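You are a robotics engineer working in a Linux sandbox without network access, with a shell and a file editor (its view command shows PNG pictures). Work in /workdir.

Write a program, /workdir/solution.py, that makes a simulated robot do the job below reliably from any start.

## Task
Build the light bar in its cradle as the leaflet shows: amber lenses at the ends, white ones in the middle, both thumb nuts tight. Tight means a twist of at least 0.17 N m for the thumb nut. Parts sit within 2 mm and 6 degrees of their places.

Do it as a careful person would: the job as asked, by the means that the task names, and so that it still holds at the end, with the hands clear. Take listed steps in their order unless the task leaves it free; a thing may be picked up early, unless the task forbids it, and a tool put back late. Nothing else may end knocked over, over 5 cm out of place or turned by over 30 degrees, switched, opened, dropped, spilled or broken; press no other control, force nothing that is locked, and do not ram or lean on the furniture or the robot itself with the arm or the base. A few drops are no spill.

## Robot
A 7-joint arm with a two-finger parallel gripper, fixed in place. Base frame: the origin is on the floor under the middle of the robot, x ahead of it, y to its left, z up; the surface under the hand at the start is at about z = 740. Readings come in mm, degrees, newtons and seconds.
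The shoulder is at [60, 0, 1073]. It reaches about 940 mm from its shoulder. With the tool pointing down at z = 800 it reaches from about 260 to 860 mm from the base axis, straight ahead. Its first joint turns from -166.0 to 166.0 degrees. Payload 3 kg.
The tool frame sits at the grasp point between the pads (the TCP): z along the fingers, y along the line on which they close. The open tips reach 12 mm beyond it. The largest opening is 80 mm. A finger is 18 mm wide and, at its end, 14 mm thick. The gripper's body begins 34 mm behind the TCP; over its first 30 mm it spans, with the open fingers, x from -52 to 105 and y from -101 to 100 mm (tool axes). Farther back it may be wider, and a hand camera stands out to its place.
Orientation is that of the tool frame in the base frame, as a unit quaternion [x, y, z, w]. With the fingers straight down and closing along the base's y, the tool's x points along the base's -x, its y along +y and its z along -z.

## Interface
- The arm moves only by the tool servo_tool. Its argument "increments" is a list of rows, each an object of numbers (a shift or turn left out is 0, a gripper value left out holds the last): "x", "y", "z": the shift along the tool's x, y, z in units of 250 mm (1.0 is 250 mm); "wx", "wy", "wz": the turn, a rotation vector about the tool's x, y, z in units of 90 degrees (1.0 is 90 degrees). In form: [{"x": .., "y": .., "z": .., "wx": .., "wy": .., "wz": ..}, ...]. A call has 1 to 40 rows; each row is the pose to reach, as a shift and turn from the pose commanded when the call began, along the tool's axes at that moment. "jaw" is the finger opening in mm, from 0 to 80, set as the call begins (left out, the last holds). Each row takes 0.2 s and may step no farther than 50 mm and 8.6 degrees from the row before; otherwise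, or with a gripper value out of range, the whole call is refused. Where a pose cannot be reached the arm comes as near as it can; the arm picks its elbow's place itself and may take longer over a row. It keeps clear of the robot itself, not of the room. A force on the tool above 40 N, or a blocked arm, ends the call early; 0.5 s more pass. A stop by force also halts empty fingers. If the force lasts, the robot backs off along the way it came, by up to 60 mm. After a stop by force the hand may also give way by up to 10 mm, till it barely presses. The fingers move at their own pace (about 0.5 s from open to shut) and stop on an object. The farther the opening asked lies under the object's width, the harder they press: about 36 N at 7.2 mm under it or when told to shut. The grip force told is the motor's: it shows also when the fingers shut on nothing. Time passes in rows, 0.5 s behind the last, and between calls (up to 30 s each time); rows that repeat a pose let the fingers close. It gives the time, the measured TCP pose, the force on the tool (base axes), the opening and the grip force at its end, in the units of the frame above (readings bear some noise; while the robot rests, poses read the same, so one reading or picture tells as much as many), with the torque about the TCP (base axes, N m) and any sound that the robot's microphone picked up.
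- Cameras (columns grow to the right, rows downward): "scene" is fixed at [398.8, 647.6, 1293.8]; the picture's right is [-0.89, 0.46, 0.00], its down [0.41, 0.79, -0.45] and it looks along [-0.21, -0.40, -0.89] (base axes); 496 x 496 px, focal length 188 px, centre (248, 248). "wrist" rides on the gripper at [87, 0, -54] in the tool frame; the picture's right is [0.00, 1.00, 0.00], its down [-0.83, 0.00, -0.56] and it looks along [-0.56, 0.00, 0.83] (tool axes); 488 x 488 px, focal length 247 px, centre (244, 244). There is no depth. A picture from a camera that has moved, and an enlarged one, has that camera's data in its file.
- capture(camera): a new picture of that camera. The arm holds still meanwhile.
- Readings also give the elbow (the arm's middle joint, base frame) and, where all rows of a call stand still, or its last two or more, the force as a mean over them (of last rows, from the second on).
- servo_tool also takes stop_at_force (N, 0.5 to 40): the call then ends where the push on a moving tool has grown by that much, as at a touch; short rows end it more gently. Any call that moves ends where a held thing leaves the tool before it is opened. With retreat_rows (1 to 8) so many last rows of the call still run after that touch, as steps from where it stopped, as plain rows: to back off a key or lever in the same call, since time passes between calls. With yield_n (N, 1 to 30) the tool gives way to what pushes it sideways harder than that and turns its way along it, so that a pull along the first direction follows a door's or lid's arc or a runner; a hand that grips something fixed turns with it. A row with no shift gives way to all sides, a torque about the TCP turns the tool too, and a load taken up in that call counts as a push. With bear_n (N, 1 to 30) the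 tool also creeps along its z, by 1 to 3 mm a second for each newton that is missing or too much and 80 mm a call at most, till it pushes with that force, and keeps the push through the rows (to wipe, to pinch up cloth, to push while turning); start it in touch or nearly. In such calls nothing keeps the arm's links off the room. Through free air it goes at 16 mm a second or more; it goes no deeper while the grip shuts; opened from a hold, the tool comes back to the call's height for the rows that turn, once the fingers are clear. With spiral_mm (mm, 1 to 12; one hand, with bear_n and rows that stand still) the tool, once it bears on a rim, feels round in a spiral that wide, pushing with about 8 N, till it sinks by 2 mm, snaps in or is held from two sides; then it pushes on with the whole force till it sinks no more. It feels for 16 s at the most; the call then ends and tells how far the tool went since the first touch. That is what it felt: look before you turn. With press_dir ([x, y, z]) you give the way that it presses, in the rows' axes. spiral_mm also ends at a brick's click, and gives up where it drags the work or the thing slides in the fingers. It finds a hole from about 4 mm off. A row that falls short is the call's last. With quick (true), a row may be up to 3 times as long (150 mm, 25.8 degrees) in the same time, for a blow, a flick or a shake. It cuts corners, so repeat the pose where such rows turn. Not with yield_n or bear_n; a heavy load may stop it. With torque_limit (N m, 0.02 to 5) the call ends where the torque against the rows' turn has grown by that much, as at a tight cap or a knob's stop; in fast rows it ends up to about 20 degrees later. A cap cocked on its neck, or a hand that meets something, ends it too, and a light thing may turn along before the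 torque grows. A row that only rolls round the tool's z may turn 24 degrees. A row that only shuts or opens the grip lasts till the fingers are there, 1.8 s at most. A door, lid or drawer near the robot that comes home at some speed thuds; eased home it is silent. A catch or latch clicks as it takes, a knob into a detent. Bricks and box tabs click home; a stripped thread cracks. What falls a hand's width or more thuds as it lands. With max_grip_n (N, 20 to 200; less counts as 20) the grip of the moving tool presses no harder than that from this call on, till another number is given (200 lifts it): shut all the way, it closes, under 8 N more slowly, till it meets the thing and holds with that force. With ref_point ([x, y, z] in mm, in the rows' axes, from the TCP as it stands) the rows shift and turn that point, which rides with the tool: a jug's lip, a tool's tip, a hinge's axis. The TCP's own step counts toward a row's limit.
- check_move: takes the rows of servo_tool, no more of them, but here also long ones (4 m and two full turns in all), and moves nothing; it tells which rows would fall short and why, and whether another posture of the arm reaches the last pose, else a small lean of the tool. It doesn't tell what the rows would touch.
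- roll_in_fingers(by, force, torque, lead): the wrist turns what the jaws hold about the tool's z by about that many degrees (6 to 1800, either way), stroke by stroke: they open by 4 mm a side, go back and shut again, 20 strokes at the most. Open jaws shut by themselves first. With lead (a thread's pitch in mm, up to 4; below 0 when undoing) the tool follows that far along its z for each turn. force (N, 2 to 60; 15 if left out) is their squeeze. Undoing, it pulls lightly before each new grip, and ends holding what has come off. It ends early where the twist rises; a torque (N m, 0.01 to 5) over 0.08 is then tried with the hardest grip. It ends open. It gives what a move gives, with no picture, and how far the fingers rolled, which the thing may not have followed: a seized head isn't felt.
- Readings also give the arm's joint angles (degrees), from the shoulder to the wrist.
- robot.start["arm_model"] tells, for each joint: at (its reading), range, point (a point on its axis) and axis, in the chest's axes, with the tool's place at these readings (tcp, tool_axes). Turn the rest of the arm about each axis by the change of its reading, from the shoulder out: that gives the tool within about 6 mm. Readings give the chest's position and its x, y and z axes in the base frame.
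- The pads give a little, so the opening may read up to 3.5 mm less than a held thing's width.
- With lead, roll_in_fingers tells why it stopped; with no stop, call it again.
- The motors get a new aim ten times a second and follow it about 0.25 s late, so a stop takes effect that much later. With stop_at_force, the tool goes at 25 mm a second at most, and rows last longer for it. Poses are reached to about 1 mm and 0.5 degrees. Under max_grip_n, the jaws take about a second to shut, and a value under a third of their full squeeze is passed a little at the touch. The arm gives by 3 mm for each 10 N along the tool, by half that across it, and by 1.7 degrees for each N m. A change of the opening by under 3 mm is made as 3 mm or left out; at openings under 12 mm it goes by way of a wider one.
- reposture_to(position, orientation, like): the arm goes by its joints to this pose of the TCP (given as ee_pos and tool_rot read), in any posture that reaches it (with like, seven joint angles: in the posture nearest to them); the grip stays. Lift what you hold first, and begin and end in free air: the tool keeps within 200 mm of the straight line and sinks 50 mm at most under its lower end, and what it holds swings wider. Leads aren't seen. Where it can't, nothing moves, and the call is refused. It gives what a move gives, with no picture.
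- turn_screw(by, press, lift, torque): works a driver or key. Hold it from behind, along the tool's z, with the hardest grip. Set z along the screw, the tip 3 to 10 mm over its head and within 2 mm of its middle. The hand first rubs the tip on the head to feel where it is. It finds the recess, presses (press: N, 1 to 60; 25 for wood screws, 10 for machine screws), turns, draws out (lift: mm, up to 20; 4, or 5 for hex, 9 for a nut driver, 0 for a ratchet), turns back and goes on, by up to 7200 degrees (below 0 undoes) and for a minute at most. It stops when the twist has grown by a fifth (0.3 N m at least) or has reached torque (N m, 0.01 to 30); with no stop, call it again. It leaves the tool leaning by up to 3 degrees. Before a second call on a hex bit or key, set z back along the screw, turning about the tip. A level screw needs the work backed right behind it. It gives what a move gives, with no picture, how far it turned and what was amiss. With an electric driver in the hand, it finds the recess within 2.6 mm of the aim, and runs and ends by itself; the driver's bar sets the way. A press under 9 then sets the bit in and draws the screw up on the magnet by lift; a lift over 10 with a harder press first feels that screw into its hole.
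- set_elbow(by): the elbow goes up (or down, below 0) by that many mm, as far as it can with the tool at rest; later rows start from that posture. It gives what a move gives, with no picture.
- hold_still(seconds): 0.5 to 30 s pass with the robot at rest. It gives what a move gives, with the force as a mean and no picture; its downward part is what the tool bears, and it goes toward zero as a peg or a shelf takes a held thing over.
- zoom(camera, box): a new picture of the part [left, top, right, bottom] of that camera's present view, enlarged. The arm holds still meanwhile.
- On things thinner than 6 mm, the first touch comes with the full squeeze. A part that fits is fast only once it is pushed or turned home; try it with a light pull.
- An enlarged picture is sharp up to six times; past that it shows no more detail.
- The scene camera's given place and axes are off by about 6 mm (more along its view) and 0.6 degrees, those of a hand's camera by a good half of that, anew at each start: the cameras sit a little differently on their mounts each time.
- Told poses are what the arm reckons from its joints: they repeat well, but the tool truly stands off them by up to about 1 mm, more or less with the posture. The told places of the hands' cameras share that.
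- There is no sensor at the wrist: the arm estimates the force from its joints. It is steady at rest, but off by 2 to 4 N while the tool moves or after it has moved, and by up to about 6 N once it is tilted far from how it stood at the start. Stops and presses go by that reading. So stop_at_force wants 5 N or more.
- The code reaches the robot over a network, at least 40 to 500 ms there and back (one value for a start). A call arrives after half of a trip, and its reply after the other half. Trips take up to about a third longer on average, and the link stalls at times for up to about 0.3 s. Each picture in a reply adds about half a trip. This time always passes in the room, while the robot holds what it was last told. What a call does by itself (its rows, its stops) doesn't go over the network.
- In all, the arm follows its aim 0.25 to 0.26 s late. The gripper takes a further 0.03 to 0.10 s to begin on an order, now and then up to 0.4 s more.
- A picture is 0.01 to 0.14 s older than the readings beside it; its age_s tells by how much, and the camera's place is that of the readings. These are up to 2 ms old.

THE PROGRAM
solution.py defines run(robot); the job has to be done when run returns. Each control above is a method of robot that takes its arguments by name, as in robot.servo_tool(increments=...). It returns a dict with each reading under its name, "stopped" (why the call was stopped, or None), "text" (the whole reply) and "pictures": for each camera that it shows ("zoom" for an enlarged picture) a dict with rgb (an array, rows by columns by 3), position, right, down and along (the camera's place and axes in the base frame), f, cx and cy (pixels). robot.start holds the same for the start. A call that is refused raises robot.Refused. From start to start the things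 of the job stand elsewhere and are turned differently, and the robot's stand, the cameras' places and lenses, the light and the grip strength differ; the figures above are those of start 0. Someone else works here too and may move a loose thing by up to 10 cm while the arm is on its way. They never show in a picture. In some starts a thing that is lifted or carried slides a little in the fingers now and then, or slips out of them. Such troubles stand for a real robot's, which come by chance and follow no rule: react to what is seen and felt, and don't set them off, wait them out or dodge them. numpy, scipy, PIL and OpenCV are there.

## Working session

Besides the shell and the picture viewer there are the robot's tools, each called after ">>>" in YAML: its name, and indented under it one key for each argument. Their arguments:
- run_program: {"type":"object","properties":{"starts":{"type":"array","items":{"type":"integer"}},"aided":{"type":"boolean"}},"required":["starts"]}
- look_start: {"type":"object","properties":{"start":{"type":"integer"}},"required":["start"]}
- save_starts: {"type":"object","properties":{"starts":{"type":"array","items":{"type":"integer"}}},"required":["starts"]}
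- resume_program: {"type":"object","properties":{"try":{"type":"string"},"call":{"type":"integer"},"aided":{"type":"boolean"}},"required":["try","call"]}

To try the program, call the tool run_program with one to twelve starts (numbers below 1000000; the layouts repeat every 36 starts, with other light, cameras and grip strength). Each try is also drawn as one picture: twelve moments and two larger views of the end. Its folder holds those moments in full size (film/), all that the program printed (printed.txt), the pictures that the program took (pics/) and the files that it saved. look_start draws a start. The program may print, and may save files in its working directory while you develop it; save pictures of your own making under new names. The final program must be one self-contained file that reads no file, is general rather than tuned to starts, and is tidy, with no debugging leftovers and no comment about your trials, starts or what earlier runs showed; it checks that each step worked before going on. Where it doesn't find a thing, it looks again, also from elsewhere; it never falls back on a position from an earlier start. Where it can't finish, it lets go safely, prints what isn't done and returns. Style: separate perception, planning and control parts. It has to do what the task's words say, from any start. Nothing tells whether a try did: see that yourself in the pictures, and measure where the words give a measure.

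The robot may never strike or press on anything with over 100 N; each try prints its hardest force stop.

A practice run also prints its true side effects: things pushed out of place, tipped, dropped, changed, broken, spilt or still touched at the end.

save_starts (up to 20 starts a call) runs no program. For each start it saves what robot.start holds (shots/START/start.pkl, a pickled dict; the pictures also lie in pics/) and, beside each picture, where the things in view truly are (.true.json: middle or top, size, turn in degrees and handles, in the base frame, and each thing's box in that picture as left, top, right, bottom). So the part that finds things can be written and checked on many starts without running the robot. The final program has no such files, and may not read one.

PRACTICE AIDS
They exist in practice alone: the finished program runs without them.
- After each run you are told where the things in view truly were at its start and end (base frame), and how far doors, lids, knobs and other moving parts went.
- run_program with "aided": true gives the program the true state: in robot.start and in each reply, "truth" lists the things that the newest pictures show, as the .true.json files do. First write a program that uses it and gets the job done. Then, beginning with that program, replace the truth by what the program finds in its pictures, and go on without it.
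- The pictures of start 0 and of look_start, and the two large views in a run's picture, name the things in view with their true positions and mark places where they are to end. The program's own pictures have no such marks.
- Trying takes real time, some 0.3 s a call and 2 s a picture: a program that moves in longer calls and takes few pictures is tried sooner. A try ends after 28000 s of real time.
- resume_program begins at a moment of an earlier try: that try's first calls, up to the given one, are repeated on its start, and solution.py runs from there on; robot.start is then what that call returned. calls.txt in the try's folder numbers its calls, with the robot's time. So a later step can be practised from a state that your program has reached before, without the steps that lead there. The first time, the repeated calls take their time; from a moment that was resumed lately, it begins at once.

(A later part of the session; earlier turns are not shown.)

```bash
cd /workdir && cat src/50_kin.py src/55_plan.py
```

```text
# ======================================================================================
# Planning
# ======================================================================================

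def tool_pose(position, yaw, tilt=0.0, side=0.0):
    """The tool pointing down. At yaw 0 the camera is on the -x side.

    Tilt lifts the camera; side lifts one finger above the other.
    """
    return pose(*position, yaw=yaw) @ pose(roll=side) @ pose(pitch=180 + tilt)


def tool_leans(tool):
    """The tilt and the side of a tool pose."""
    return np.degrees([np.arctan2(tool[2, 0], -tool[2, 2]), np.arcsin(tool[2, 1])])


class Kinematics:
    """The arm's own model, used to choose postures that stay clear of the joint limits."""

    def __init__(self, start):
        model = start["arm_model"]
        chest = pose(*start["chest position"])
        chest[:3, :3] = np.transpose(start["chest axes"])
        self.zero = np.array(model["at"], float)
        self.low, self.high = np.array(model["range"], float).T
        self.points = transform(chest, model["point"])
        self.axes = np.array(model["axis"]) @ chest[:3, :3].T
        tool = pose(*model["tcp"])
        tool[:3, :3] = np.transpose(model["tool_axes"])
        self.tool = chest @ tool
        self.shoulder, elbow, wrist = self.points[[0, 3, 5]]
        self.stretch = np.linalg.norm(elbow - self.shoulder) + np.linalg.norm(wrist - elbow)
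        self.wrist = transform(inverse(self.tool), wrist)

    def polar(self, frame):
        """Distance and bearing from the shoulder, seen from above."""
        x, y = frame[:2, 3] - self.shoulder[:2]
        return float(np.hypot(x, y)), float(np.degrees(np.arctan2(y, x)))

    def place(self, distance, bearing, z):
        x, y, _ = self.shoulder + rotation([0, 0, bearing])[:, 0] * distance
        return np.array([x, y, z])

    def wrist_turn(self, tool):
        """Roughly what the last joint reads at this pose."""
        middle = (self.low[6] + self.high[6]) / 2
        return middle + wrap(self.polar(tool)[1] - heading(tool) - middle)

    def forward(self, joints):
        moved, points, axes = np.eye(4), [], []
        for point, axis, angle in zip(self.points, self.axes, joints - self.zero):
            points.append(transform(moved, point))
            axes.append(moved[:3, :3] @ axis)
            moved[:3, :3] = moved[:3, :3] @ rotation(axis * angle)
            moved[:3, 3] = points[-1] - moved[:3, :3] @ point
        return moved @ self.tool, np.array(points), np.array(axes)

    def posture(self, tool, swings=(0, 15, -15, 30, -30)):
        """Joint angles for a pose, with the elbow as upright as may be; None if out of reach."""
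        x, y, z = transform(inverse(tool), self.shoulder)
        if np.hypot(np.hypot(x, y) - np.hypot(*self.wrist[:2]), z - self.wrist[2]) > self.stretch:
            return None
        margin = np.array([3, 3, 3, 1, 3, 3, 4])
        for swing in swings:
            joints = self._solve(tool, swing)
            if joints is None:
                return None
            if (joints > self.low + margin).all() and (joints < self.high - margin).all():
                return joints if joints[3] > 34 else None
        return None

    def _solve(self, tool, swing):
        joints = np.array([self.polar(tool)[1] - swing, 25, swing, 120, 0, 35,
                           self.wrist_turn(tool)])
        free = [0, 1, 3, 4, 5, 6]
        for _ in range(30):
            reached, points, axes = self.forward(joints)
            turn = cv2.Rodrigues(tool[:3, :3] @ reached[:3, :3].T)[0].ravel()
            error = np.r_[tool[:3, 3] - reached[:3, 3], 300 * turn]
            if np.linalg.norm(error) < 0.3:
                return joints
            jacobian = np.c_[np.cross(axes, reached[:3, 3] - points), 300 * axes][free].T
            step = np.linalg.solve(jacobian.T @ jacobian + 25 * np.eye(6), jacobian.T @ error)
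            joints[free] += np.degrees(step) * min(1, 0.35 / abs(step).max())
        return None



@dataclass(eq=False)
class Step:
    """Put a part at x and z on the bar. It meets its first guide at entry above that seat."""
    kind: Kind
    x: float
    z: float
    entry: float
    base: "Step | None" = None

    def __str__(self):
        return self.kind.name + (f" at {self.x:+.0f} mm" if self.x else "")


def leaflet_steps():
    modules = [Step(MODULE, x, 24, 7) for x in SPOTS_X]
    reflectors = [Step(REFLECTOR, module.x, 34, 4, module) for module in modules]
    colours = AMBER_LENS, WHITE_LENS, WHITE_LENS, AMBER_LENS
    return [Step(SINK, 0, 0, 12), Step(DRIVER, 0, 24, 7), *modules, *reflectors,
            *(Step(kind, base.x, 46, 5, base) for kind, base in zip(colours, reflectors)),
            *(Step(BLOCK, end * STUD_X, 24, STUD_TOP - 24) for end in ENDS), Step(COVER, 0, 25, 34),
            *(Step(NUT, end * STUD_X, 62, STUD_TOP - 62) for end in ENDS)]


def is_home(kind, offset):
    """Whether a part with this offset from its seat is in; a nut need only rest on its thread."""
    if offset is None or gap(offset, pose()) > 2.5:
        return False
    highest = corners(Part(kind, offset))[:4, 2].max()
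    return highest < THREAD + 2 if kind is NUT else highest < 2.8 and abs(heading(offset)) < 5


def cloud_of(parts, near=None):
    cloud = np.concatenate([transform(part.pose, surface_points(part.kind)) for part in parts])
    return cloud if near is None else cloud[np.hypot(*(cloud[:, :2] - near[:2, 3]).T) < 280]


def finger_boxes(opening):
    """One finger as boxes (x0, x1, y0, y1, z0, z1) in the tool frame."""
    inner = opening / 2
    return np.array([(-9, 9, inner, inner + 14.5, -6, TIP_REACH),
                     (-10, 10, inner + 3, inner + 22, -14, -6),
                     (-11, 11, inner + 3, inner + 28, -35, -14)])


BODY_BOXES = np.array([(-24, 24, 0, 101, -64, -34), (-52, 34, 0, 101, -110, -48),
                       (-52, 34, 0, 104, -110, -64), (34, 107, 0, 48, -110, -36),
                       (-75, 75, 0, 75, -330, -110)])
BODY_CORNERS = np.array([corner for box in BODY_BOXES for corner in
                         itertools.product(box[:2], (-box[3], box[3]), box[4:])])


def box_clearance(boxes, points):
    """Least distance from the points to the boxes; below zero inside."""
    beyond = np.maximum(boxes[:, None, ::2] - points, points - boxes[:, None, 1::2])
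    distances = np.linalg.norm(np.maximum(beyond, 0), axis=2) + np.minimum(beyond.max(2), 0)
    return float(distances.min(initial=50.0))


def clearance(tool, opening, cloud):
    """Room around the hand. Its body, known less exactly than the fingers, needs 2 mm more."""
    points = transform(inverse(tool), cloud)
    points[:, 1] = abs(points[:, 1])
    points = points[(abs(points[:, 0]) < 135) & (points[:, 1] < 135) & (points[:, 2] < 40)]
    body = min(box_clearance(BODY_BOXES, points[points[:, 2] < -5]),
               transform(tool, BODY_CORNERS)[:, 2].min() - TABLE_Z)
    return min(body - 2, box_clearance(finger_boxes(opening), points[abs(points[:, 0]) < 35]))


def reachable(kinematics, tool):
    """Whether the arm can come down to this pose from above."""
    return all(kinematics.posture(raised(tool, height)) is not None for height in (-3, 75))


def lifted_clear(tools, opening, cloud, room):
    """The least lift that leaves this much room around the hand at all of these poses."""
    lift = 0
    while lift < 300 and any(clearance(raised(tool, lift), opening, cloud) < room for tool in tools):
        lift += 10
    return lift


@dataclass
class Grasp:
    """A way to take a part. An awkward one only serves to move it to a better spot."""
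    tool: np.ndarray
    width: float
    awkward: bool
    cost: float
    opening: float = 0.0


def tip_corners(width):
    """The inner corners of the finger tips when shut on this width, then the outer ones when open."""
    return ring_corners([ring(9, width / 2 + out, TIP_REACH) for out in (0, 21)]).reshape(-1, 3)


def grasp_effort(kind, turn, tilt, side, shift, lift):
    """Least for an upright hand that closes across the bar, in the middle of the part."""
    skew = 0 if kind is NUT else abs(wrap(turn, 90))
    lengthwise = kind.long and turn % 180 > 0
    narrow = kind.size[turn % 180 in (75, 90, 105)] < 30
    if shift and (skew > 15 or narrow or lengthwise) or lengthwise and (side or abs(tilt) > 20):
        return np.inf
    return (abs(tilt) + 8 * (tilt < 0) + 4 * abs(side) + abs(shift) + 1.2 * lift + 35 * lengthwise
            + 25 * bool(turn % kind.symmetry) + {0: 0, 15: 35, 30: 55, 45: 40}[skew])


@cache
def grasp_options(kind):
    """All ways to take a part, in its own frame, easiest first.

    The cover can also be taken through its middle windows, by the bridge between them.
    """
    points, options = surface_points(kind), []
    wall = kind.size[2] - 4 * (kind is MODULE)
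    turns = range(0, 360, {SINK: 180, COVER: 90}.get(kind, 15))
    sides = (0, 4, -4, 9, -9, 16, -16) + (2, -2) * kind.long
    for turn, shift in itertools.product(turns, (0, 8, -8)):
        frame = pose(yaw=turn) @ pose(shift)
        local = abs(transform(inverse(frame), points))
        width = BRIDGE if kind is COVER and turn % 180 else 2 * local[local[:, 0] < 12, 1].max()
        tips = tip_corners(width)
        for tilt, side, lift in itertools.product((0, 10, -10, 20, -20, 30, -30, 40), sides,
                                                  (0, 4, 7, 10)):
            cost = grasp_effort(kind, turn, tilt, side, shift, lift)
            tool = frame @ tool_pose((0, 0, 0), 0, tilt, side) @ pose(z=-5)
            heights = transform(tool, tips)[:, 2]
            lift += max(kind.grip_z - tool[2, 3], 1.7 - heights.min())
            if cost < np.inf and lift + heights[:4].reshape(2, 2).min(1).max() < wall - 3.5:
                square = kind is NUT or turn % (180 if kind.long else 90) == 0
                handy = square and -10 <= tilt <= 20 and abs(side) < 7
                options.append(Grasp(raised(tool, lift), width, not handy, cost))
    return sorted(options, key=lambda option: option.cost)


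def plan_grasp(kinematics, part, cloud, now, failed=(), loyalty=0):
    """The easiest grasp within reach: roomy, near the present pose, and unlike those that failed.

    Loyalty is what it costs to turn the hand from how it stands now.
    """
    best = None
    for option in grasp_options(part.kind):
        if best and option.cost + 50 / 7 >= best.cost:
            break
        tool = part.pose @ option.tool
        lift = max(0, TABLE_Z + 1.2 - transform(tool, tip_corners(option.width))[:, 2].min())
        if lift > 2.5:
            continue
        tool = raised(tool, lift)
        cost = option.cost + 0.02 * abs(kinematics.wrist_turn(tool) - kinematics.wrist_turn(now))
        cost += loyalty * (angle_between(tool, now) > 6) + part.astray * abs(tool_leans(tool)).sum() / 2
        cost += 30 * sum(gap(tool, other) < 20 and angle_between(tool, other) < 8 for other in failed)
        for slack in 7, 3.5:
            opening = option.width + 2 * slack
            room = min(clearance(tool, opening, cloud), slack)
            if room > 0.5 and not (best and best.cost <= cost + 50 / room):
                if reachable(kinematics, tool):
                    best = Grasp(tool, option.width, option.awkward, cost + 50 / room, opening)
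            if not -3 < room < slack:
                break
    return best


def plan_descent(part, tool):
    """Tool poses that bring the open fingers down along the part's sides, slowly at the end."""
    across = part.pose[:3, np.argmax(abs(tool[:3, 1] @ part.pose[:3, :2]))]
    upward = unit(np.array([0, 0, 1]) - across[2] * across)
    poses = [pose(*upward * height) @ tool for height in (34, 4, 2, 0)]
    return [raised(poses[0], 10), *poses]


def squared(kind, held, opening):
    """A held part's pose, turned flat against the pads if the opening shows that it has done so."""
    across = held[1, :2]
    sides = [axis for axis in (0, 1)
             if abs(opening - kind.size[axis]) < 1.5 and abs(across[axis]) > 0.3]
    if kind is NUT or not sides:
        return held
    axis = max(sides, key=lambda side: abs(across[side]))
    return held @ pose(yaw=wrap(np.degrees(np.arctan2(across[1], across[0])) - 90 * axis, 180))


def plan_placing(kinematics, step, seat, held, opening, cloud):
    """The held part's frame, renamed by its symmetry so that the hand fits; None if it cannot.

    The camera is best kept over the middle of the bar, away from the studs.
    """
    options = []
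    for turn in np.arange(0, 360, step.kind.symmetry):
        tool = seat @ inverse(held @ pose(yaw=turn))
        room = clearance(raised(tool, 2), opening + 2, cloud)
        outward = np.sign(step.x + 1) * (inverse(seat) @ tool)[0, 0]
        if room > 0 and (abs(tool_leans(tool)) < (25, 7)).all():
            options.append((min(room, 3) - outward, turn, tool))
    for _, turn, tool in sorted(options, key=lambda option: -option[0]):
        if reachable(kinematics, tool):
            return held @ pose(yaw=turn)
    return None


def setting_down(kind, held, spot):
    """The tool pose that stands a held part on a spot, or as nearly so as the hand can lean."""
    tool = spot @ inverse(held)
    tool = tool_pose(tool[:3, 3], heading(tool), *np.clip(tool_leans(tool), (-20, -16), (40, 16)))
    lowest = min(corners(Part(kind, tool @ held))[:, 2].min(),
                 transform(tool, BODY_CORNERS)[:, 2].min() - 6)
    return raised(tool, TABLE_Z - lowest)


def plan_parking(kinematics, bench, kind, held, tool):
    """A free spot by the cradle where a held part can be set down, to be taken anew."""
    cloud = cloud_of(bench.everything())
    half_x, half_y = np.array(kind.size[:2]) / 2 + (10 if kind.long else 22)
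    footprint = np.array([(-half_x, half_x, -half_y, half_y, -5, 80)])
    grip, options = pose(z=-TABLE_Z) @ setting_down(kind, held, pose(z=TABLE_Z)), []
    for x, y, yaw in itertools.product(range(-400, 401, 25), range(-150, 151, 20),
                                       range(0, 360, 180 if kind.long else 45)):
        spot = bench.cradle.pose @ pose(x, y, yaw=yaw)
        if kind.long or 340 < kinematics.polar(spot)[0] < 720:
            roll = abs(kinematics.wrist_turn(spot @ grip) - kinematics.wrist_turn(tool))
            options.append((gap(spot, tool) + roll, spot))
    free = (spot for _, spot in sorted(options, key=lambda option: option[0])
            if box_clearance(footprint, transform(inverse(spot), cloud)) > 0
            and clearance(spot @ grip, 70, cloud) > 3 and reachable(kinematics, spot @ grip))

    def effort(spot):
        grasp = plan_grasp(kinematics, Part(kind, spot), cloud, spot @ grip)
        return grasp.cost + gap(spot, tool) / 50 if grasp else np.inf

    return min(itertools.islice(free, 20), key=effort, default=None)


def route(kinematics, start, goal):
    """A path of tool poses that bends around the robot and keeps within the wrist's range."""
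    first, last = (np.array([*kinematics.polar(tool), tool[2, 3], kinematics.wrist_turn(tool),
                             *tool_leans(tool)]) for tool in (start, goal))
    _, sweep, _, roll, *leans = last - first
    count = int(max(gap(start, goal) / 30, np.linalg.norm([sweep - roll, *leans]) / 7.4)) + 2
    return [tool_pose(kinematics.place(distance, bearing, z), bearing - wrist, tilt, side)
            for distance, bearing, z, wrist, tilt, side in np.linspace(first, last, count)]


def routes_over_table(kinematics, start, goal, kind, cloud):
    """Routes with their costs, cheapest first: short, and over bare table rather than the work."""
    things, options = cKDTree(cloud[:, :2]), []
    detours = [] if kind.long else itertools.product((95, 150), range(0, 360, 20))
    for reach, way in (0, 0), *detours:
        via = pose(*rotation([0, 0, way])[:, 0] * reach) @ goal
        if reach and not 320 < kinematics.polar(via)[0] < 720:
            continue
        path = route(kinematics, start, via) + route(kinematics, via, goal)[1:] * bool(reach)
        points = np.array([tool[:2, 3] for tool in path])
        exposed = ramp(things.query(points[1:])[0], kind.radius + 15, kind.radius - 10)
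        options.append((np.linalg.norm(np.diff(points, axis=0), axis=1) @ (1 + 4 * exposed), path))
    return sorted(options, key=lambda option: option[0])


def plan_carry(kinematics, start, goal, kind, held, cloud):
    """A low route on which the held part and the hand pass just clear of what stands below."""
    best, best_cost = None, np.inf
    for cost, path in routes_over_table(kinematics, start, goal, kind, cloud):
        if cost > best_cost:
            break
        heights = []
        for tool in path:
            lowest = min(corners(Part(kind, tool @ held))[:, 2].min(), tool[2, 3] - 15)
            flat = Part(kind, tool @ held).levelled().pose
            below = (abs(transform(inverse(flat), cloud)[:, :2]) < np.array(kind.size[:2]) / 2 + 25)
            lift = cloud[below.all(1), 2].max(initial=TABLE_Z + 35) + 16 + 14 * kind.long - lowest
            heights.append(tool[2, 3] + lift + lifted_clear([raised(tool, lift)], 60, cloud, 8))
        heights[-1] = max(heights[-1], goal[2, 3])
        heights = ndimage.grey_dilation(heights, structure=[-40, -20, 0, 0, 0, -20, -40],
                                        mode="nearest")
        path = [raised(tool, z - tool[2, 3]) for tool, z in zip(path, heights)]
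        cost += 4 * (heights.max() - heights[-1])
        cost += 300 * sum(kinematics.posture(tool) is None for tool in path[1::3])
        if cost < best_cost:
            best, best_cost = path, cost
    return best + [goal]


def plan_entry(step, seat, held, wobble):
    """Tool poses that lower a part into its seat: slowly at both ends, wobbling at the first."""
    if wobble:
        sway = (0, 0, 0.5) if step.kind.long else (wobble, wobble, 0)
        phases = np.arange(12) * np.pi / 3
        start = [pose(sway[0] * np.cos(phase), sway[1] * np.sin(phase), height,
                      yaw=sway[2] * np.sin(phase))
                 for phase, height in zip(phases, step.entry + np.linspace(1, -3, 12))]
    else:
        start = [pose(z=step.entry + height) for height in (1, -1, -3)]
    finish = [pose(z=height) for height in (5, 3, 1, -1, -3) if height < step.entry - 3]
    offsets = [pose(z=step.entry + 15), pose(z=step.entry + 3), *start, *finish]
    return [seat @ offset @ inverse(held) for offset in offsets]
```

```bash
cd /workdir && cat src/70_arm.py src/80_build.py
```

```text
# ======================================================================================
# Control
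# ======================================================================================

TRAVEL_Z = TABLE_Z + 140


class Arm:
    """Moves the tool, and keeps track of the commanded pose from which all rows are reckoned."""

    def __init__(self, robot, kinematics):
        self.robot, self.kinematics = robot, kinematics
        self.reading = robot.start
        self.aim, self.asked_opening = self.tool, self.opening

    @property
    def tool(self):
        frame = pose(*self.reading["ee_pos"])
        frame[:3, :3] = Rotation.from_quat(self.reading["tool_rot"]).as_matrix()
        return frame

    @property
    def opening(self):
        return self.reading["gripper_width"]

    @property
    def holding(self):
        return self.opening - self.asked_opening > 4

    def follow(self, waypoints, pause=0, **options):
        """Go straight through the waypoints; false if the arm was stopped or fell short."""
        poses = [self.aim] * pause + subdivide([self.aim, *waypoints], 40, 8)
        names, scale = ("x", "y", "z", "wx", "wy", "wz"), np.repeat([250.0, 90.0], 3)
        self.asked_opening = options.get("jaw", self.asked_opening)
        while poses:
            changes = [twist(inverse(self.aim) @ aim) for aim in poses[:40]]
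            changes = list(itertools.takewhile(lambda row: np.linalg.norm(row[3:]) < 165, changes))
            rows = [dict(zip(names, (change / scale).tolist())) for change in changes]
            path, poses = [self.aim, *poses[:len(rows)]], poses[len(rows):]
            if not self._note(self.robot.servo_tool(increments=rows, **options), path):
                return False
        return True

    def jaws(self, opening):
        return self.follow([], pause=3, jaw=float(np.clip(opening, 0, 80)))

    def rise(self, z=TRAVEL_Z, **options):
        """Go straight up, and a little outward where the robot's own body is near."""
        distance, bearing = self.kinematics.polar(self.aim)
        lift = z - self.aim[2, 3]
        if lift > 1:
            top = raised(self.aim, lift)
            top[:3, 3] = self.kinematics.place(max(distance, 320), bearing, z)
            self.follow([raised(self.aim, min(lift, 75)), top], **options)

    def swing(self, goal):
        """Go by the joints, which also brings the elbow back upright."""
        joints = self.kinematics.posture(goal)
        if joints is None:
            return False
        try:
            return self._note(self.robot.reposture_to(
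                position=goal[:3, 3].tolist(), like=joints.tolist(),
                orientation=Rotation.from_matrix(goal[:3, :3]).as_quat().tolist()), [goal, goal])
        except self.robot.Refused as refusal:
            note('!! refused', refusal)  #DEV
            return False

    def travel(self, goal, cloud=np.zeros((0, 3))):
        """Take the empty hand to a pose, passing well above the points of the cloud."""
        distance, bearing = self.kinematics.polar(goal)
        above = goal.copy()
        above[:3, 3] = self.kinematics.place(max(distance, 320), bearing, TRAVEL_Z)
        path = route(self.kinematics, raised(self.aim, TRAVEL_Z - self.aim[2, 3]), above)
        height = TRAVEL_Z + lifted_clear(path, 80, cloud, 22)
        above[2, 3] = max(height, goal[2, 3])
        self.rise(height)
        if not (self.swing(above) or self.follow(route(self.kinematics, self.aim, above))):
            return False
        return np.allclose(above, goal) and self.opening > 75 or self.follow([goal], jaw=80.0)

    def roll(self, **options):
        self.reading = self.robot.roll_in_fingers(**options)
        self.aim, self.asked_opening = self.tool, self.opening
        return self.reading["stopped"] or ""

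    def _note(self, reading, path):
        """Keep a reply and work out the commanded pose; true if the move ran to its end."""
        self.reading = reading
        stopped = reading["stopped"] or ""
        if "on the row's line" in stopped:
            fine = subdivide(path, 0.3, 0.3)
            self.aim = min(fine, key=lambda aim: np.linalg.norm(aim[:3, 3] - reading["ee_pos"]))
        else:
            self.aim = path[-1]
        error = twist(inverse(self.aim) @ self.tool)
        short = np.linalg.norm(error[:3]) > 6 or np.linalg.norm(error[3:]) > 3
        short = short or "as far as the arm can" in reading["text"]
        if short or stopped and "on the row's line" not in stopped:
            note('!! stop', error, [l for l in reading['text'].split('\n') if l.split(':')[0] not in QUIET])  #DEV
            self.aim = self.tool
        return not (stopped or short)


def subdivide(waypoints, step, turn):
    """Poses along straight lines through the waypoints, leaving out the first."""
    poses = []
    for start, end in zip(waypoints, waypoints[1:]):
        change = twist(inverse(start) @ end)
        parts = max(np.linalg.norm(change[:3]) / step, np.linalg.norm(change[3:]) / turn)
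        count = max(1, int(np.ceil(parts)))
        poses += [start @ pose(*change * (index + 1) / count) for index in range(count)]
    return poses


class Scout:
    """Takes the empty hand about to look at the table."""

    def __init__(self, robot, kinematics, arm, eye):
        self.robot, self.kinematics, self.arm, self.eye = robot, kinematics, arm, eye

    def find_cradle(self):
        for picture in self._overviews():
            cradle = self._cradle_in([picture])
            if cradle is not None:
                return cradle
        raise Stuck("the cradle is nowhere to be seen")

    def _cradle_in(self, pictures, otherwise=None):
        """The cradle's rough pose, with y pointing away from the robot."""
        found = [part for picture in pictures for part in find(picture, CRADLE, extent=900.0)]
        best = max(found, key=lambda part: part.quality, default=None)
        if best is None or best.quality < FAIR:
            return otherwise
        across = self.kinematics.polar(best.pose)[1] - 90
        note('rough cradle', twist(best.pose), best.quality)  #DEV
        return pose(*best.pose[:2, 3], TABLE_Z, yaw=across + wrap(heading(best.pose) - across, 180))

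    def _overviews(self):
        yield Picture(self.robot.start["pictures"]["scene"])
        yield self.eye.wide()
        self.arm.rise(TABLE_Z + 300)
        start = self.arm.tool
        for turn in -90, 0, 90, 180:
            self.arm.swing(tool_pose(start[:3, 3], self.kinematics.polar(start)[1] + turn))
            yield self.eye.wide()
            yield Picture(self.robot.capture(camera="scene")["pictures"]["scene"])

    def tour(self, cradle, stops=(300, 60, -180, -420)):
        """Wide and enlarged pictures from high above the line of the cradle."""
        wides, halves = [], []
        self.arm.rise(TABLE_Z + 290)
        places = [cradle @ pose(x) for x in stops]
        if gap(places[0], self.arm.tool) > gap(places[-1], self.arm.tool):
            places.reverse()
        for distance, bearing in map(self.kinematics.polar, places):
            position = self.kinematics.place(min(distance, 700), bearing, TABLE_Z + 290)
            self.arm.travel(tool_pose(position, heading(cradle) + 180, 20))
            wides.append(self.eye.wide())
            halves += self.eye.halves()
        return wides, halves

    def calibrate_camera(self, cradle):
        """Look at the fingers and, from three sides, at the cradle. Gives the cradle's pose."""
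        finger_views, cradle_views = [], []
        for turn, x, z in (180, 60, 140), (90, 0, 160), (0, -60, 140):
            self.arm.travel(tool_pose(transform(cradle, (x, 0, z)), heading(cradle) + turn))
            for opening in (20, 80) if len(finger_views) < 2 else ():
                self.arm.jaws(opening)
                span = [(20, -opening / 2 - 25, 0), (-20, opening / 2 + 25, 0)]
                picture = self.eye.close(transform(self.arm.tool, span))
                fit = match_fingers(picture)
                note('fingers', fit.support)  #DEV
                if fit.support > 0.6:
                    finger_views.append((picture, fit))
                    self.eye.mount = inverse(fit.pose) @ picture.camera
            picture = self.eye.close(corners(Part(CRADLE, cradle), 15))
            fit = match_widely(picture, CRADLE.shape, cradle, (10, 10, 4, 1, 1, 2))
            note('cradle', fit.support, fit.pieces)  #DEV
            if fit.seen:
                cradle_views.append((picture, fit))
                cradle = pose(*fit.pose[:2, 3], TABLE_Z, yaw=heading(fit.pose))
        if not cradle_views or len(finger_views + cradle_views) < 3:
            raise Stuck("the hand camera could not be calibrated")
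        self.eye.mount, cradle = calibrate(finger_views, cradle_views)
        self.eye.table_tint = table_tint([picture for picture, _ in cradle_views], cradle)
        note('mount', twist(inverse(TOLD_MOUNT) @ self.eye.mount), twist(cradle), abs(calibrate.errors[12:]).max())  #DEV
        return cradle

    def explore(self, steps):
        cradle = self.find_cradle()
        views = self.tour(cradle)
        bench = Bench(self.calibrate_camera(self._cradle_in(views[0], cradle)), steps)
        wides, halves = ([self.eye.picture(view.data) for view in group] for group in views)
        leaflet = find_leaflet(wides, bench.cradle.pose)
        bench.scenery += [leaflet] if leaflet.quality > 10 else []
        bench.spot(wides, halves)
        return bench

    def go_above(self, bench, frame, height, turn):
        """Bring the camera to look down on a place, from the side that the turn gives."""
        distance, bearing = self.kinematics.polar(frame)
        position = self.kinematics.place(np.clip(distance, 330, 720), bearing, TABLE_Z + height)
        goal, cloud = tool_pose(position, bearing + turn, 20), cloud_of(bench.everything())
        self.arm.travel(raised(goal, lifted_clear([goal], 80, cloud, 12)), cloud)

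    def look_over(self, bench, frame):
        """Bring the table around a place up to date."""
        self.go_above(bench, frame, 220, 180 * (self.kinematics.polar(frame)[0] > 480))
        wide = self.eye.wide()
        bench.forget_missing(wide)
        bench.spot([wide], self.eye.halves() + [self.eye.around(frame, 130)])

    def seek_stray(self, bench, kind, frame):
        """Look from two sides for a part that fell on other things; true if it was found."""
        middle, pictures = np.r_[frame[:2, 3], TABLE_Z + 30], []
        for turn in 90, -90:
            self.go_above(bench, frame, 240 if kind.long else 160, turn)
            pictures.append(self.eye.around(pose(*middle), kind.radius + 80))
        part = find_stray(pictures, kind, middle, bench.built + [
            part for part in bench.loose if part.quality > FAIR])
        bench.loose += [part if part.astray else part.levelled()] if part else []
        return part is not None

    def search(self, bench, kind):
        """Look over the table from afar, then from nearer, then over the bar, till a part turns up."""
        bench.spot(*self.tour(bench.cradle.pose, (380, 190, 0, -190, -380, -520)))
        for x, y in ((400, 170), (400, -80), (200, -120), (0, -120), (-200, -120), (-400, -80),
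                     (-400, 170), (-200, 100), (0, 100), (200, 100)):
            if not bench.stock(kind):
                self.look_over(bench, bench.cradle.pose @ pose(x, y))
        if not (bench.stock(kind)
                or any(self.seek_stray(bench, kind, bench.bar @ pose(x)) for x in (0, -120, 120))):
            raise Stuck(f"no {kind.name} is to be found")


@dataclass
class Load:
    """What the fingers hold; held is its pose in the tool frame."""
    kind: Kind
    held: np.ndarray
    width: float
    awkward: bool


class Builder:
    """Works through the leaflet, checking each step before the next."""

    def __init__(self, robot):
        self.kinematics = Kinematics(robot.start)
        self.arm = Arm(robot, self.kinematics)
        self.eye = Eye(robot, self.arm)
        self.scout = Scout(robot, self.kinematics, self.arm, self.eye)
        self.todo, self.failed = leaflet_steps(), []
        self.bench = self.load = None

    def build(self):
        self.bench = self.bench or self.scout.explore(list(self.todo))
        for _ in range(len(self.todo) + 6):
            checkpoint(self)  #DEV
            if self.todo[0].kind is COVER:
                self.inspect()
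            step = self.todo[0]
            self.fit(step)
            self.bench.done.append(step)
            if step.kind is NUT:
                self.tighten(step)
            self.todo.pop(0)
            if not self.todo:
                return
        raise Stuck("parts keep coming out of their places")

    def fit(self, step):
        self.failed = []
        for _ in range(10):
            try:
                if not self.load:
                    self.pick(*self.approach(step.kind))
                    if not self.load.awkward and self.place(step):
                        return
                self.park()
            except Trouble as trouble:
                print(f"{step}: {trouble}")
                note('!! trouble', trouble)  #DEV
                if not (self.load and self.arm.holding) and self.recover(step):
                    return
        raise Stuck(f"the {step} could not be fitted")

    def recover(self, step):
        """Look afresh where something went wrong; true if a lost part fell into its place."""
        place, lost, known = self.arm.tool, self.load, self.bench.stock(step.kind)
        self.let_go()
        if lost and gap(place, self.bench.seated(step).pose) < 40 and self.sits(step):
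            return True
        self.scout.look_over(self.bench, place)
        if lost and not any(part.quality > 0.55 and all(gap(part.pose, old.pose) > 15 for old in known)
                            for part in self.bench.stock(step.kind)):
            self.bench.loose = [part for part in self.bench.loose if part.kind is not step.kind
                                or any(gap(part.pose, old.pose) < 15 for old in known)]
            if not self.scout.seek_stray(self.bench, step.kind, place):
                self.scout.look_over(self.bench, place)
        return False

    # ---- Picking ----

    def grasp_for(self, part, loyalty=0):
        cloud = cloud_of(self.bench.everything(part), near=part.pose)
        return plan_grasp(self.kinematics, part, cloud, self.arm.tool, self.failed, loyalty)

    def choose(self, kind):
        """The part to take, and its grasp: one that fell on something, or else the easiest."""
        if not self.bench.stock(kind):
            self.scout.search(self.bench, kind)
        return min(((part, self.grasp_for(part)) for part in self.bench.stock(kind)),
                   key=lambda pair: pair[1].cost - 1000 * pair[0].astray if pair[1] else np.inf)

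    def approach(self, kind):
        """Hover over a part and see it from close by. Gives the part and the grasp for it."""
        for _ in range(3):
            part, grasp = self.choose(kind)
            for loyalty in 10, 100, 100:
                if not (grasp and self.hover(grasp, 90 if kind.long else 55)
                        and self.bench.confirm(self.eye.close(corners(part, 25)), part)):
                    break
                grasp = self.grasp_for(part, loyalty)
                if grasp and angle_between(self.arm.tool, grasp.tool) < 8:
                    return part, grasp
            note('!! no approach', grasp is not None, twist(part.pose))  #DEV
            self.scout.look_over(self.bench, part.pose)
        raise Trouble(f"no {kind.name} can be got at")

    def hover(self, grasp, height):
        cloud, goal = cloud_of(self.bench.everything()), raised(grasp.tool, height)
        arrived = self.arm.travel(raised(goal, lifted_clear([goal], 80, cloud, 6)), cloud)
        self.failed += [] if arrived else [grasp.tool]
        return arrived

    def pick(self, part, grasp):
        note('grasp', part.pose[:2, 3], round(self.kinematics.polar(part.pose)[0]), 'leans', tool_leans(grasp.tool).round(), round(grasp.opening), round(grasp.cost), grasp.awkward)  #DEV
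        self.failed.append(grasp.tool)
        if not self.arm.follow(plan_descent(part, grasp.tool), jaw=grasp.opening, stop_at_force=8):
            if np.linalg.norm(self.arm.tool[:3, 3] - grasp.tool[:3, 3]) > 2.5:
                raise Trouble("the fingers did not get down to the part")
            self.arm.follow([raised(self.arm.tool, 1.5)])
        squeeze = (min(part.kind.size[:2]) if grasp.awkward else grasp.width) - 10
        self.arm.jaws(squeeze) or self.arm.jaws(squeeze)
        state(self.arm, 'shut')  #DEV
        if not self.arm.holding or self.arm.opening > grasp.width + 3:
            raise Trouble("the fingers did not close on the part")
        self.failed.pop()
        self.bench.loose.remove(part)
        held = squared(part.kind, inverse(self.arm.tool) @ part.pose, self.arm.opening)
        self.load = Load(part.kind, held, self.arm.opening, grasp.awkward)

    # ---- Carrying ----

    def held_part(self):
        return Part(self.load.kind, self.arm.tool @ self.load.held, 1.0)

    def check_grip(self):
        if not self.arm.holding:
            raise Trouble("the part slipped out of the fingers")

    def carry(self, goal):
        for _ in range(2):
            arrived = self.arm.follow(plan_carry(
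                self.kinematics, self.arm.aim, goal, self.load.kind, self.load.held,
                cloud_of(self.bench.everything())))
            self.check_grip()
            if arrived:
                return
        raise Trouble("the arm was stopped while carrying")

    def measure_load(self, *also):
        """See how the part sits in the fingers, in a picture that also holds these points."""
        picture = self.eye.close(np.concatenate([corners(self.held_part(), 12), *also]))
        for spread in (4, 3, 4, 4, 6, 3), (9, 3, 9, 8, 18, 6):
            fit = match_widely(picture, self.load.kind.shape, picture.tool @ self.load.held, spread,
                               faces_of(self.bench.built))
            note('held', twist(inverse(picture.tool @ self.load.held) @ fit.pose), round(fit.support, 2), fit.pieces)  #DEV
            if fit.seen:
                self.load.held = inverse(picture.tool) @ fit.pose
                return picture
        self.arm.follow([], pause=1)
        self.check_grip()
        raise Trouble("the part is not seen in the fingers")

    def open_and_rise(self):
        opening = min(max(self.load.width if self.load else 0, self.arm.opening) + 9, 80.0)
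        self.arm.rise(max(TRAVEL_Z, self.arm.aim[2, 3] + 2), pause=3, jaw=opening)

    def let_go(self):
        self.open_and_rise()
        self.load = None

    def park(self):
        """Set the held part down on the table."""
        kind = self.load.kind
        spot = plan_parking(self.kinematics, self.bench, kind, self.load.held, self.arm.tool)
        if spot is None:
            raise Stuck("there is no room to set a part down")
        note('!! park', spot[:3, 3])  #DEV
        self.carry(raised(setting_down(kind, self.load.held, spot), 30))
        with suppress(Trouble):
            self.measure_load()
        self.set_down(setting_down(kind, self.load.held, self.held_part().levelled().pose))

    def set_down(self, goal):
        self.arm.follow([raised(goal, height) for height in range(10, -5, -2)], stop_at_force=8)
        self.bench.enter(self.held_part().levelled())
        self.let_go()

    # ---- Placing ----

    def place(self, step):
        """Seat the held part and let go; false if it has to be taken in another way first."""
        seat = self.bench.seated(step).pose
        for wobble in (0.8 * (step.kind is COVER), 0.8, 1.2, 1.6):
            if not self.turn_to_fit(step, seat):
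                return False
            self.carry(raised(seat, max(step.entry + 28, 52)) @ inverse(self.load.held))
            picture = self.measure_load(corners(self.bench.seated(step), 30))
            seat = self.bench.measure_seat(picture, step, self.held_part())
            hovering = self.load.held
            if not self.turn_to_fit(step, seat):
                return False
            if not np.allclose(hovering, self.load.held):
                continue
            self.arm.follow(plan_entry(step, seat, self.load.held, wobble),
                            stop_at_force=8 + 4 * wobble)
            state(self.arm, 'in')  #DEV
            self.check_grip()
            self.measure_load()
            note('seated', twist(inverse(seat) @ self.held_part().pose))  #DEV
            if is_home(step.kind, inverse(seat) @ self.held_part().pose):
                break
            note('!! not in')  #DEV
        else:
            return False
        self.open_and_rise()
        if not self.sits(step):
            raise Trouble("the part does not sit in its place")
        self.load = None
        return True

    def turn_to_fit(self, step, seat):
        held = plan_placing(self.kinematics, step, seat, self.load.held, self.load.width,
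                            cloud_of(self.bench.everything()))
        if held is not None:
            self.load.held = held
        return held is not None

    def placed_offset(self, step):
        return self.bench.measure_placed(self.eye.close(corners(self.bench.seated(step), 20)), step)

    def sits(self, step):
        """Whether a part is seen in its place, from here or else from another side."""
        for turn in None, 0, 90 if step.x > 0 else -90:
            if turn is not None:
                note('!! look again')  #DEV
                self.scout.go_above(self.bench, self.bench.seated(step).pose, 130, turn)
            if is_home(step.kind, self.placed_offset(step)):
                return True
        return False

    def inspect(self):
        """A last look at the open bar; a part that has come out of its place is to be redone."""
        self.scout.go_above(self.bench, self.bench.bar, 170, 0)
        picture = self.eye.close(corners(self.bench.cradle))
        for step in self.bench.done[::-1]:
            if step.kind in (DRIVER, AMBER_LENS, WHITE_LENS, BLOCK):
                if not (is_home(step.kind, self.bench.measure_placed(picture, step))
                        or self.sits(step)):
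                    self.bench.done.remove(step)
                    self.todo.insert(0, step)
                    self.scout.seek_stray(self.bench, step.kind, self.bench.seated(step).pose)

    def tighten(self, step):
        """Run a thumb nut down its stud till it is on the cover and has twice borne the twist."""
        stop, borne = "", 0
        for _ in range(14):
            offset = self.placed_offset(step)
            if offset is None:
                raise Stuck("the thumb nut is not on its stud")
            borne += "torque asked for" in stop and offset[2, 3] < 1.5
            if borne == 2:
                return
            middle = transform(self.bench.seated(step).pose @ offset, (0, 0, TIP_REACH + 2.5))
            grip = tool_pose(middle, heading(self.arm.aim))
            self.arm.follow([grip], stop_at_force=8)
            stop = self.arm.roll(by=1800, force=60, torque=NUT_TORQUE, lead=PITCH)
            note('roll', [l for l in self.arm.reading['text'].split('\n') if l.split(':')[0] not in QUIET])  #DEV
        raise Stuck("the thumb nut does not come tight")

    def withdraw(self):
        """Leave nothing in the fingers and take the hand clear of the work."""
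        with suppress(Trouble, Stuck):
            if self.load and self.arm.holding:
                self.park()
        if self.load and self.arm.holding:
            self.set_down(raised(self.arm.aim, TABLE_Z - self.held_part().pose[2, 3]))
        self.let_go()
        self.arm.rise(TABLE_Z + 220)


def run(robot):
    builder = Builder(robot)
    try:
        builder.build()
    except (Stuck, robot.Refused) as reason:
        print(f"Stopped: {reason}. Not done: {', '.join(map(str, builder.todo))}.")
    else:
        print("The light bar is built and both thumb nuts are tight.")
    builder.withdraw()
```

```bash
cd /workdir && cat dev/mk.sh dev/tail.py dev/drop.py dev/nonut.py dev/lib.py dev/ed.py dev/st.py dev/pv.py dev/t25.py
```

```text
#!/bin/sh
# mk.sh final | mk.sh [extra tail files]
cd /workdir
if [ "$1" = final ]; then cat src/*.py | grep -v '#DEV$' > solution.py; else cat src/*.py dev/tail.py "$@" > solution.py; fi
python3 -m py_compile solution.py && rm -rf __pycache__

# ---- dev tail ----
import pickle,time as _time,io
np.set_printoptions(precision=2,suppress=True,linewidth=170)
LOG=open('log.txt','w'); T0=_time.time(); CALLS=[0]; PICS=[]
QUIET={'time_s','tool_rot','joint angles','elbow','chest position','chest axes',"joints allow a turn about the tool's z of",'truth','mean force'}
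def note(*a): print(f'[{CALLS[0]} p{len(PICS)}]',*a,file=LOG,flush=True)
def state(a,tag): r=a.reading; note('   ',tag,r['ee_pos'],'F',r['force'],'w',r['gripper_width'],r['finger_force'],(r['stopped'] or '')[:18])
KINDS={k.name:k for k in LOOSE_KINDS+(LEAFLET,SURROUNDINGS)}
def checkpoint(b):
    note('==',b.todo[0],'t',b.arm.reading['time_s'],'real',round(_time.time()-T0))
    P=lambda ps:[(p.kind.name,p.pose,p.quality) for p in ps]
    pickle.dump(dict(mount=b.eye.mount,tint=b.eye.table_tint,cradle=b.bench.cradle.pose,bar=b.bench.bar,scenery=P(b.bench.scenery),loose=P(b.bench.loose),done=len(b.bench.done),aim=b.arm.aim,
        reading={k:v for k,v in b.arm.reading.items() if k not in('pictures','truth')}),open(f'ck{CALLS[0]:03d}.pkl','wb'))
class Proxy:
    def __init__(s,r): s.r=r; s.start=r.start; s.Refused=r.Refused
    def __getattr__(s,n):
        def f(**k):
            CALLS[0]+=1; out=getattr(s.r,n)(**k)
            if out.get('pictures'):
                PICS.append(1)
                if 'truth' in out: print(len(PICS),[(t['name'],t['centre'],t.get('yaw'),t.get('tilt')) for t in out['truth']],file=open('truth.txt','a'))
            for l in out['text'].split('\n'):
                if any(w in l.lower() for w in('sound','heard','thud','crack','click')): note('!! sound',l)
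            return out
        return f
def restore(robot,path):
    c=pickle.load(open(path,'rb')); robot=Proxy(robot); robot.start=pickle.load(open('/workdir/shots/0/start.pkl','rb')); b=Builder(robot); CALLS[0]=int(path[-7:-4])
    b.eye.mount,b.eye.table_tint=c['mount'],c['tint']; b.bench=B=Bench(c['cradle'],list(b.todo)); B.bar=c['bar']
    B.scenery,B.loose=([Part(KINDS[n],p,q) for n,p,q in c[k]] for k in('scenery','loose')); B.done=b.todo[:c['done']]; b.todo=b.todo[c['done']:]
    b.arm.reading,b.arm.aim=c['reading'],c['aim']; return b
_run=run
def run(robot):
    _run(Proxy(robot)); note('== end real',round(_time.time()-T0))

import os
START=int(os.getcwd().split('start')[-1]); RNG=np.random.default_rng(START+1000*int(os.getcwd().split('/')[-1][:3]))
_carry=Builder.carry
def carry(b,goal):
    far=gap(b.arm.aim,goal)>100 and gap(goal,b.bench.seated(b.todo[0]).pose)<40
    if far and len(b.bench.done)>=SKIP[START%len(SKIP)] and RNG.random()<PDROP:
        path=subdivide([b.arm.aim]+plan_carry(b.kinematics,b.arm.aim,goal,b.load.kind,b.load.held,cloud_of(b.bench.everything())),4,8)
        d=RNG.uniform(0,DMAX); i=[gap(p,goal)<=d for p in path].index(True)
        b.arm.follow(path[:i][::-8][::-1]+[path[i]]); b.arm.follow([b.arm.aim@pose(pitch=RNG.uniform(-5,5))]); b.arm.jaws(b.arm.opening+5); b.arm.jaws(b.load.width-10)
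        r=b.eye.robot.capture(camera='scene').get('truth',[])+b.eye.robot.capture(camera='wrist').get('truth',[])
        ts=sorted((t for t in r if b.load.kind.name.lower() in t['name']),key=lambda t:np.linalg.norm(np.array(t['centre'][:2])-b.arm.tool[:2,3]))
        note('!! DROP',b.load.kind.name,round(d),{str((transform(inverse(b.bench.bar),t['centre']).round().tolist(),t.get('yaw'),t.get('tilt'))) for t in ts[:3]})
        b.check_grip()
    _carry(b,goal)
Builder.carry=carry
PDROP=0.4; DMAX=60; SKIP=[0,3,6,9,12,14]

Builder.tighten=lambda s,st: None
import glob,json,pickle,sys,time,types,os
_src=''.join(open(f).read() for f in sorted(glob.glob('/workdir/src/*.py')))
open('/tmp/sol_dev.py','w').write(_src+'\ndef note(*a): pass\n'); sys.path.insert(0,'/tmp')
from sol_dev import *
import sol_dev
def raw(path):
    d=json.load(open(path.replace('.png','.json'))); d['rgb']=cv2.imread(path)[:,:,::-1].copy(); return d
def load(path,mount=TOLD_MOUNT,opening=80):
    return Picture(raw(path),None if 'scene' in path else mount,opening)
NAMES={'finned heat sink':SINK,'driver block':DRIVER,'square led module':MODULE,'square reflector':REFLECTOR,'amber lens':AMBER_LENS,'white lens':WHITE_LENS,'end block':BLOCK,'window cover':COVER,'thumb nut':NUT}
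def truth(start):
    out=[]
    for f in sorted(glob.glob(f'/workdir/shots/{start%36}/pics/*.true.json')):
        for t in json.load(open(f))['things']:
            if t['name'] not in NAMES: continue
            p=pose(t['centre'][0],t['centre'][1],740,yaw=t.get('yaw',0))
            if all(gap(p,q)>3 for _,q in out): out.append((NAMES[t['name']],p))
    return out
def canvas(pic,s=2,g=0.8):
    return cv2.resize((255*(pic.rgb[:,:,::-1]/255)**g).astype('u1'),None,fx=s,fy=s,interpolation=cv2.INTER_CUBIC)
def draw(im,pic,shape,P,col=(0,255,0),faces=()):
    s=im.shape[0]/pic.rgb.shape[0]
    e=transform(P,shape.edges_from(transform(inverse(P),pic.eye)))
    ok=pic.shows(e.reshape(-1,3),[transform(P,shape.faces),*faces]).reshape(-1,2).all(1)
    for a,b in ((pic.project(e[ok])+0.5)*s-0.5)*16:
        cv2.line(im,tuple(a.astype(int)),tuple(b.astype(int)),col,1,cv2.LINE_AA,4)
def mont(name,ims,cols,size=None):
    if size: ims=[cv2.resize(i,(size,size),interpolation=cv2.INTER_AREA) for i in ims]
    ims=list(ims)
    while len(ims)%cols: ims.append(ims[0]*0)
    cv2.imwrite('/workdir/view/'+name+'.png',np.vstack([np.hstack(ims[i:i+cols]) for i in range(0,len(ims),cols)]))
np.set_printoptions(precision=2,suppress=True,linewidth=170)
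def survey(d):
    c=pickle.load(open(sorted(glob.glob(d+'/ck*.pkl'))[0],'rb')); fs=sorted(glob.glob(d+'/pics/*.png'))[2:]
    P=[Picture(raw(f),c['mount'],80,c['tint']) for f in fs[:17]]
    return c,P[0:12:3],[p for i,p in enumerate(P[:12]) if i%3],P[12:]
def layout(s):
    L=pickle.load(open('/workdir/dev/lay.pkl','rb')); L.update(pickle.load(open('/workdir/dev/lay2.pkl','rb')))
    K=Kinematics(pickle.load(open(f'/workdir/shots/{s}/start.pkl','rb'))); cr,lf=L[s]; B=Bench(cr,leaflet_steps()); B.scenery+=[Part(LEAFLET,p) for p in lf]
    B.loose=[Part(k,p,1) for k,p in truth(s)]; return K,B
def runpic(r,n,opening=80):
    d='/workdir/runs/'+r.replace('_','_start'); c=pickle.load(open(sorted(glob.glob(d+'/ck*.pkl'))[0],'rb'))
    L=sorted(glob.glob(d+'/pics/*.png'),key=lambda f:(int(f.split('/')[-1].split('_')[0]),f))
    return c,Picture(raw(L[n+1]),c['mount'],opening,c['tint'])
KINDS={k.name:k for k in LOOSE_KINDS+(LEAFLET,SURROUNDINGS)}
def bench_of(path):
    c=pickle.load(open(path,'rb')); B=Bench(c['cradle'],leaflet_steps()); B.bar=c['bar']; B.done=B.steps[:c['done']]
    B.scenery,B.loose=([Part(KINDS[n],p,q) for n,p,q in c[k]] for k in('scenery','loose'))
    return Kinematics(pickle.load(open('/workdir/shots/0/start.pkl','rb'))),B,c
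def sub(p,old,new):
    p='/workdir/src/'+p; s=open(p).read(); assert s.count(old)==1,(p,s.count(old),old[:60]); open(p,'w').write(s.replace(old,new))
def span(p,a,b,new):
    p='/workdir/src/'+p; s=open(p).read(); i=s.index(a); j=s.index(b,i) if b else len(s); open(p,'w').write(s[:i]+new+s[j:])
import sys,re,numpy as np,collections
np.set_printoptions(precision=1,suppress=True,linewidth=200,sign=' ')
D=collections.defaultdict(list)
for d in sys.argv[1:]:
    k=None; n=0
    for l in open(d+'/log.txt'):
        l=l.split('] ',1)[1]
        if l.startswith('=='): k=re.match(r'== (.*?) (at|t|real) ',l).group(1)[:8]; n=0
        m=re.match(r'(look|held|seated|placed|base) \[(.*?)\] ?(.*)',l)
        if m:
            t=m.group(1)
            if t=='held': n+=1; t+=str(min(n,3))
            if n<=2 or t=='placed': D[t,k].append(np.r_[np.fromstring(m.group(2),sep=' '),(list(map(float,m.group(3).split()))+[0,0])[:2]])
for (t,k),v in sorted(D.items()):
    v=np.array(v); print(f'{t:7}{k:9}{len(v):3} med',np.median(v[:,:6],0),'max',abs(v[:,:6]).max(0),'q',(100*np.r_[np.sort(v[:,6])[:3],np.median(v[:,6])]).astype(int),'n',int(v[:,7].min()))
# pv.py size run:pN ...
import sys,glob,subprocess
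fs=[]
for a in sys.argv[3:]:
    r,n=a.split(':'); r=r.replace('_','_start'); L=sorted(glob.glob(f'/workdir/runs/{r}/pics/*.png'),key=lambda f:(int(f.split('/')[-1].split('_')[0]),f))
    fs+=[L[int(k)+1] for k in n.split(',')]
subprocess.run(['python3','/workdir/dev/m.py','a',sys.argv[1],sys.argv[2],'0.8']+fs)
from lib import *
CASES=[('023_19','square led module',(406,46)),('023_18','square led module',(353,372)),('023_24','white lens',(464,72)),('023_26','square reflector',(231,372)),('023_24','square reflector',(499,39)),('023_14','end block',(351,165)),('023_33','end block',(328,-535)),('023_14','end block',(247,606)),('023_23','thumb nut',(368,-248)),('022_34','amber lens',(514,-2)),('023_31','amber lens',(459,273))]
ims=[]
for r,name,xy in CASES:
    d='/workdir/runs/'+r.replace('_','_start'); L=sorted(glob.glob(d+'/pics/*.json'),key=lambda f:(int(f.split('/')[-1].split('_')[0]),f)); L=[f for f in L if 'true' not in f]; best=(0,)
    for l in open(d+'/truth.txt'):
        n=int(l.split()[0])
        for t in eval(l[l.index('['):]):
            if t[0]==name and t[3] and t[3]>60 and (r=='023_18' or np.hypot(*(np.array(t[1][:2])-xy))<12):
                j=json.load(open(L[n+1])); sc=min(j['f'],900)/np.linalg.norm(np.array(j['position'])-t[1])
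                if sc>best[0]: best=(sc,n,t)
    if not best[0]: print(r,'none'); continue
    _,p=runpic(r,best[1]); u=p.project(np.array(best[2][1])); h=45*p.focal/np.linalg.norm(p.eye-best[2][1]); print(r,best[1:])
    ims.append(cv2.resize(cv2.getRectSubPix(canvas(p,1),(int(2*h),int(2*h)),tuple(map(float,u))),(300,300),interpolation=cv2.INTER_CUBIC))
mont('a',ims,4)
```

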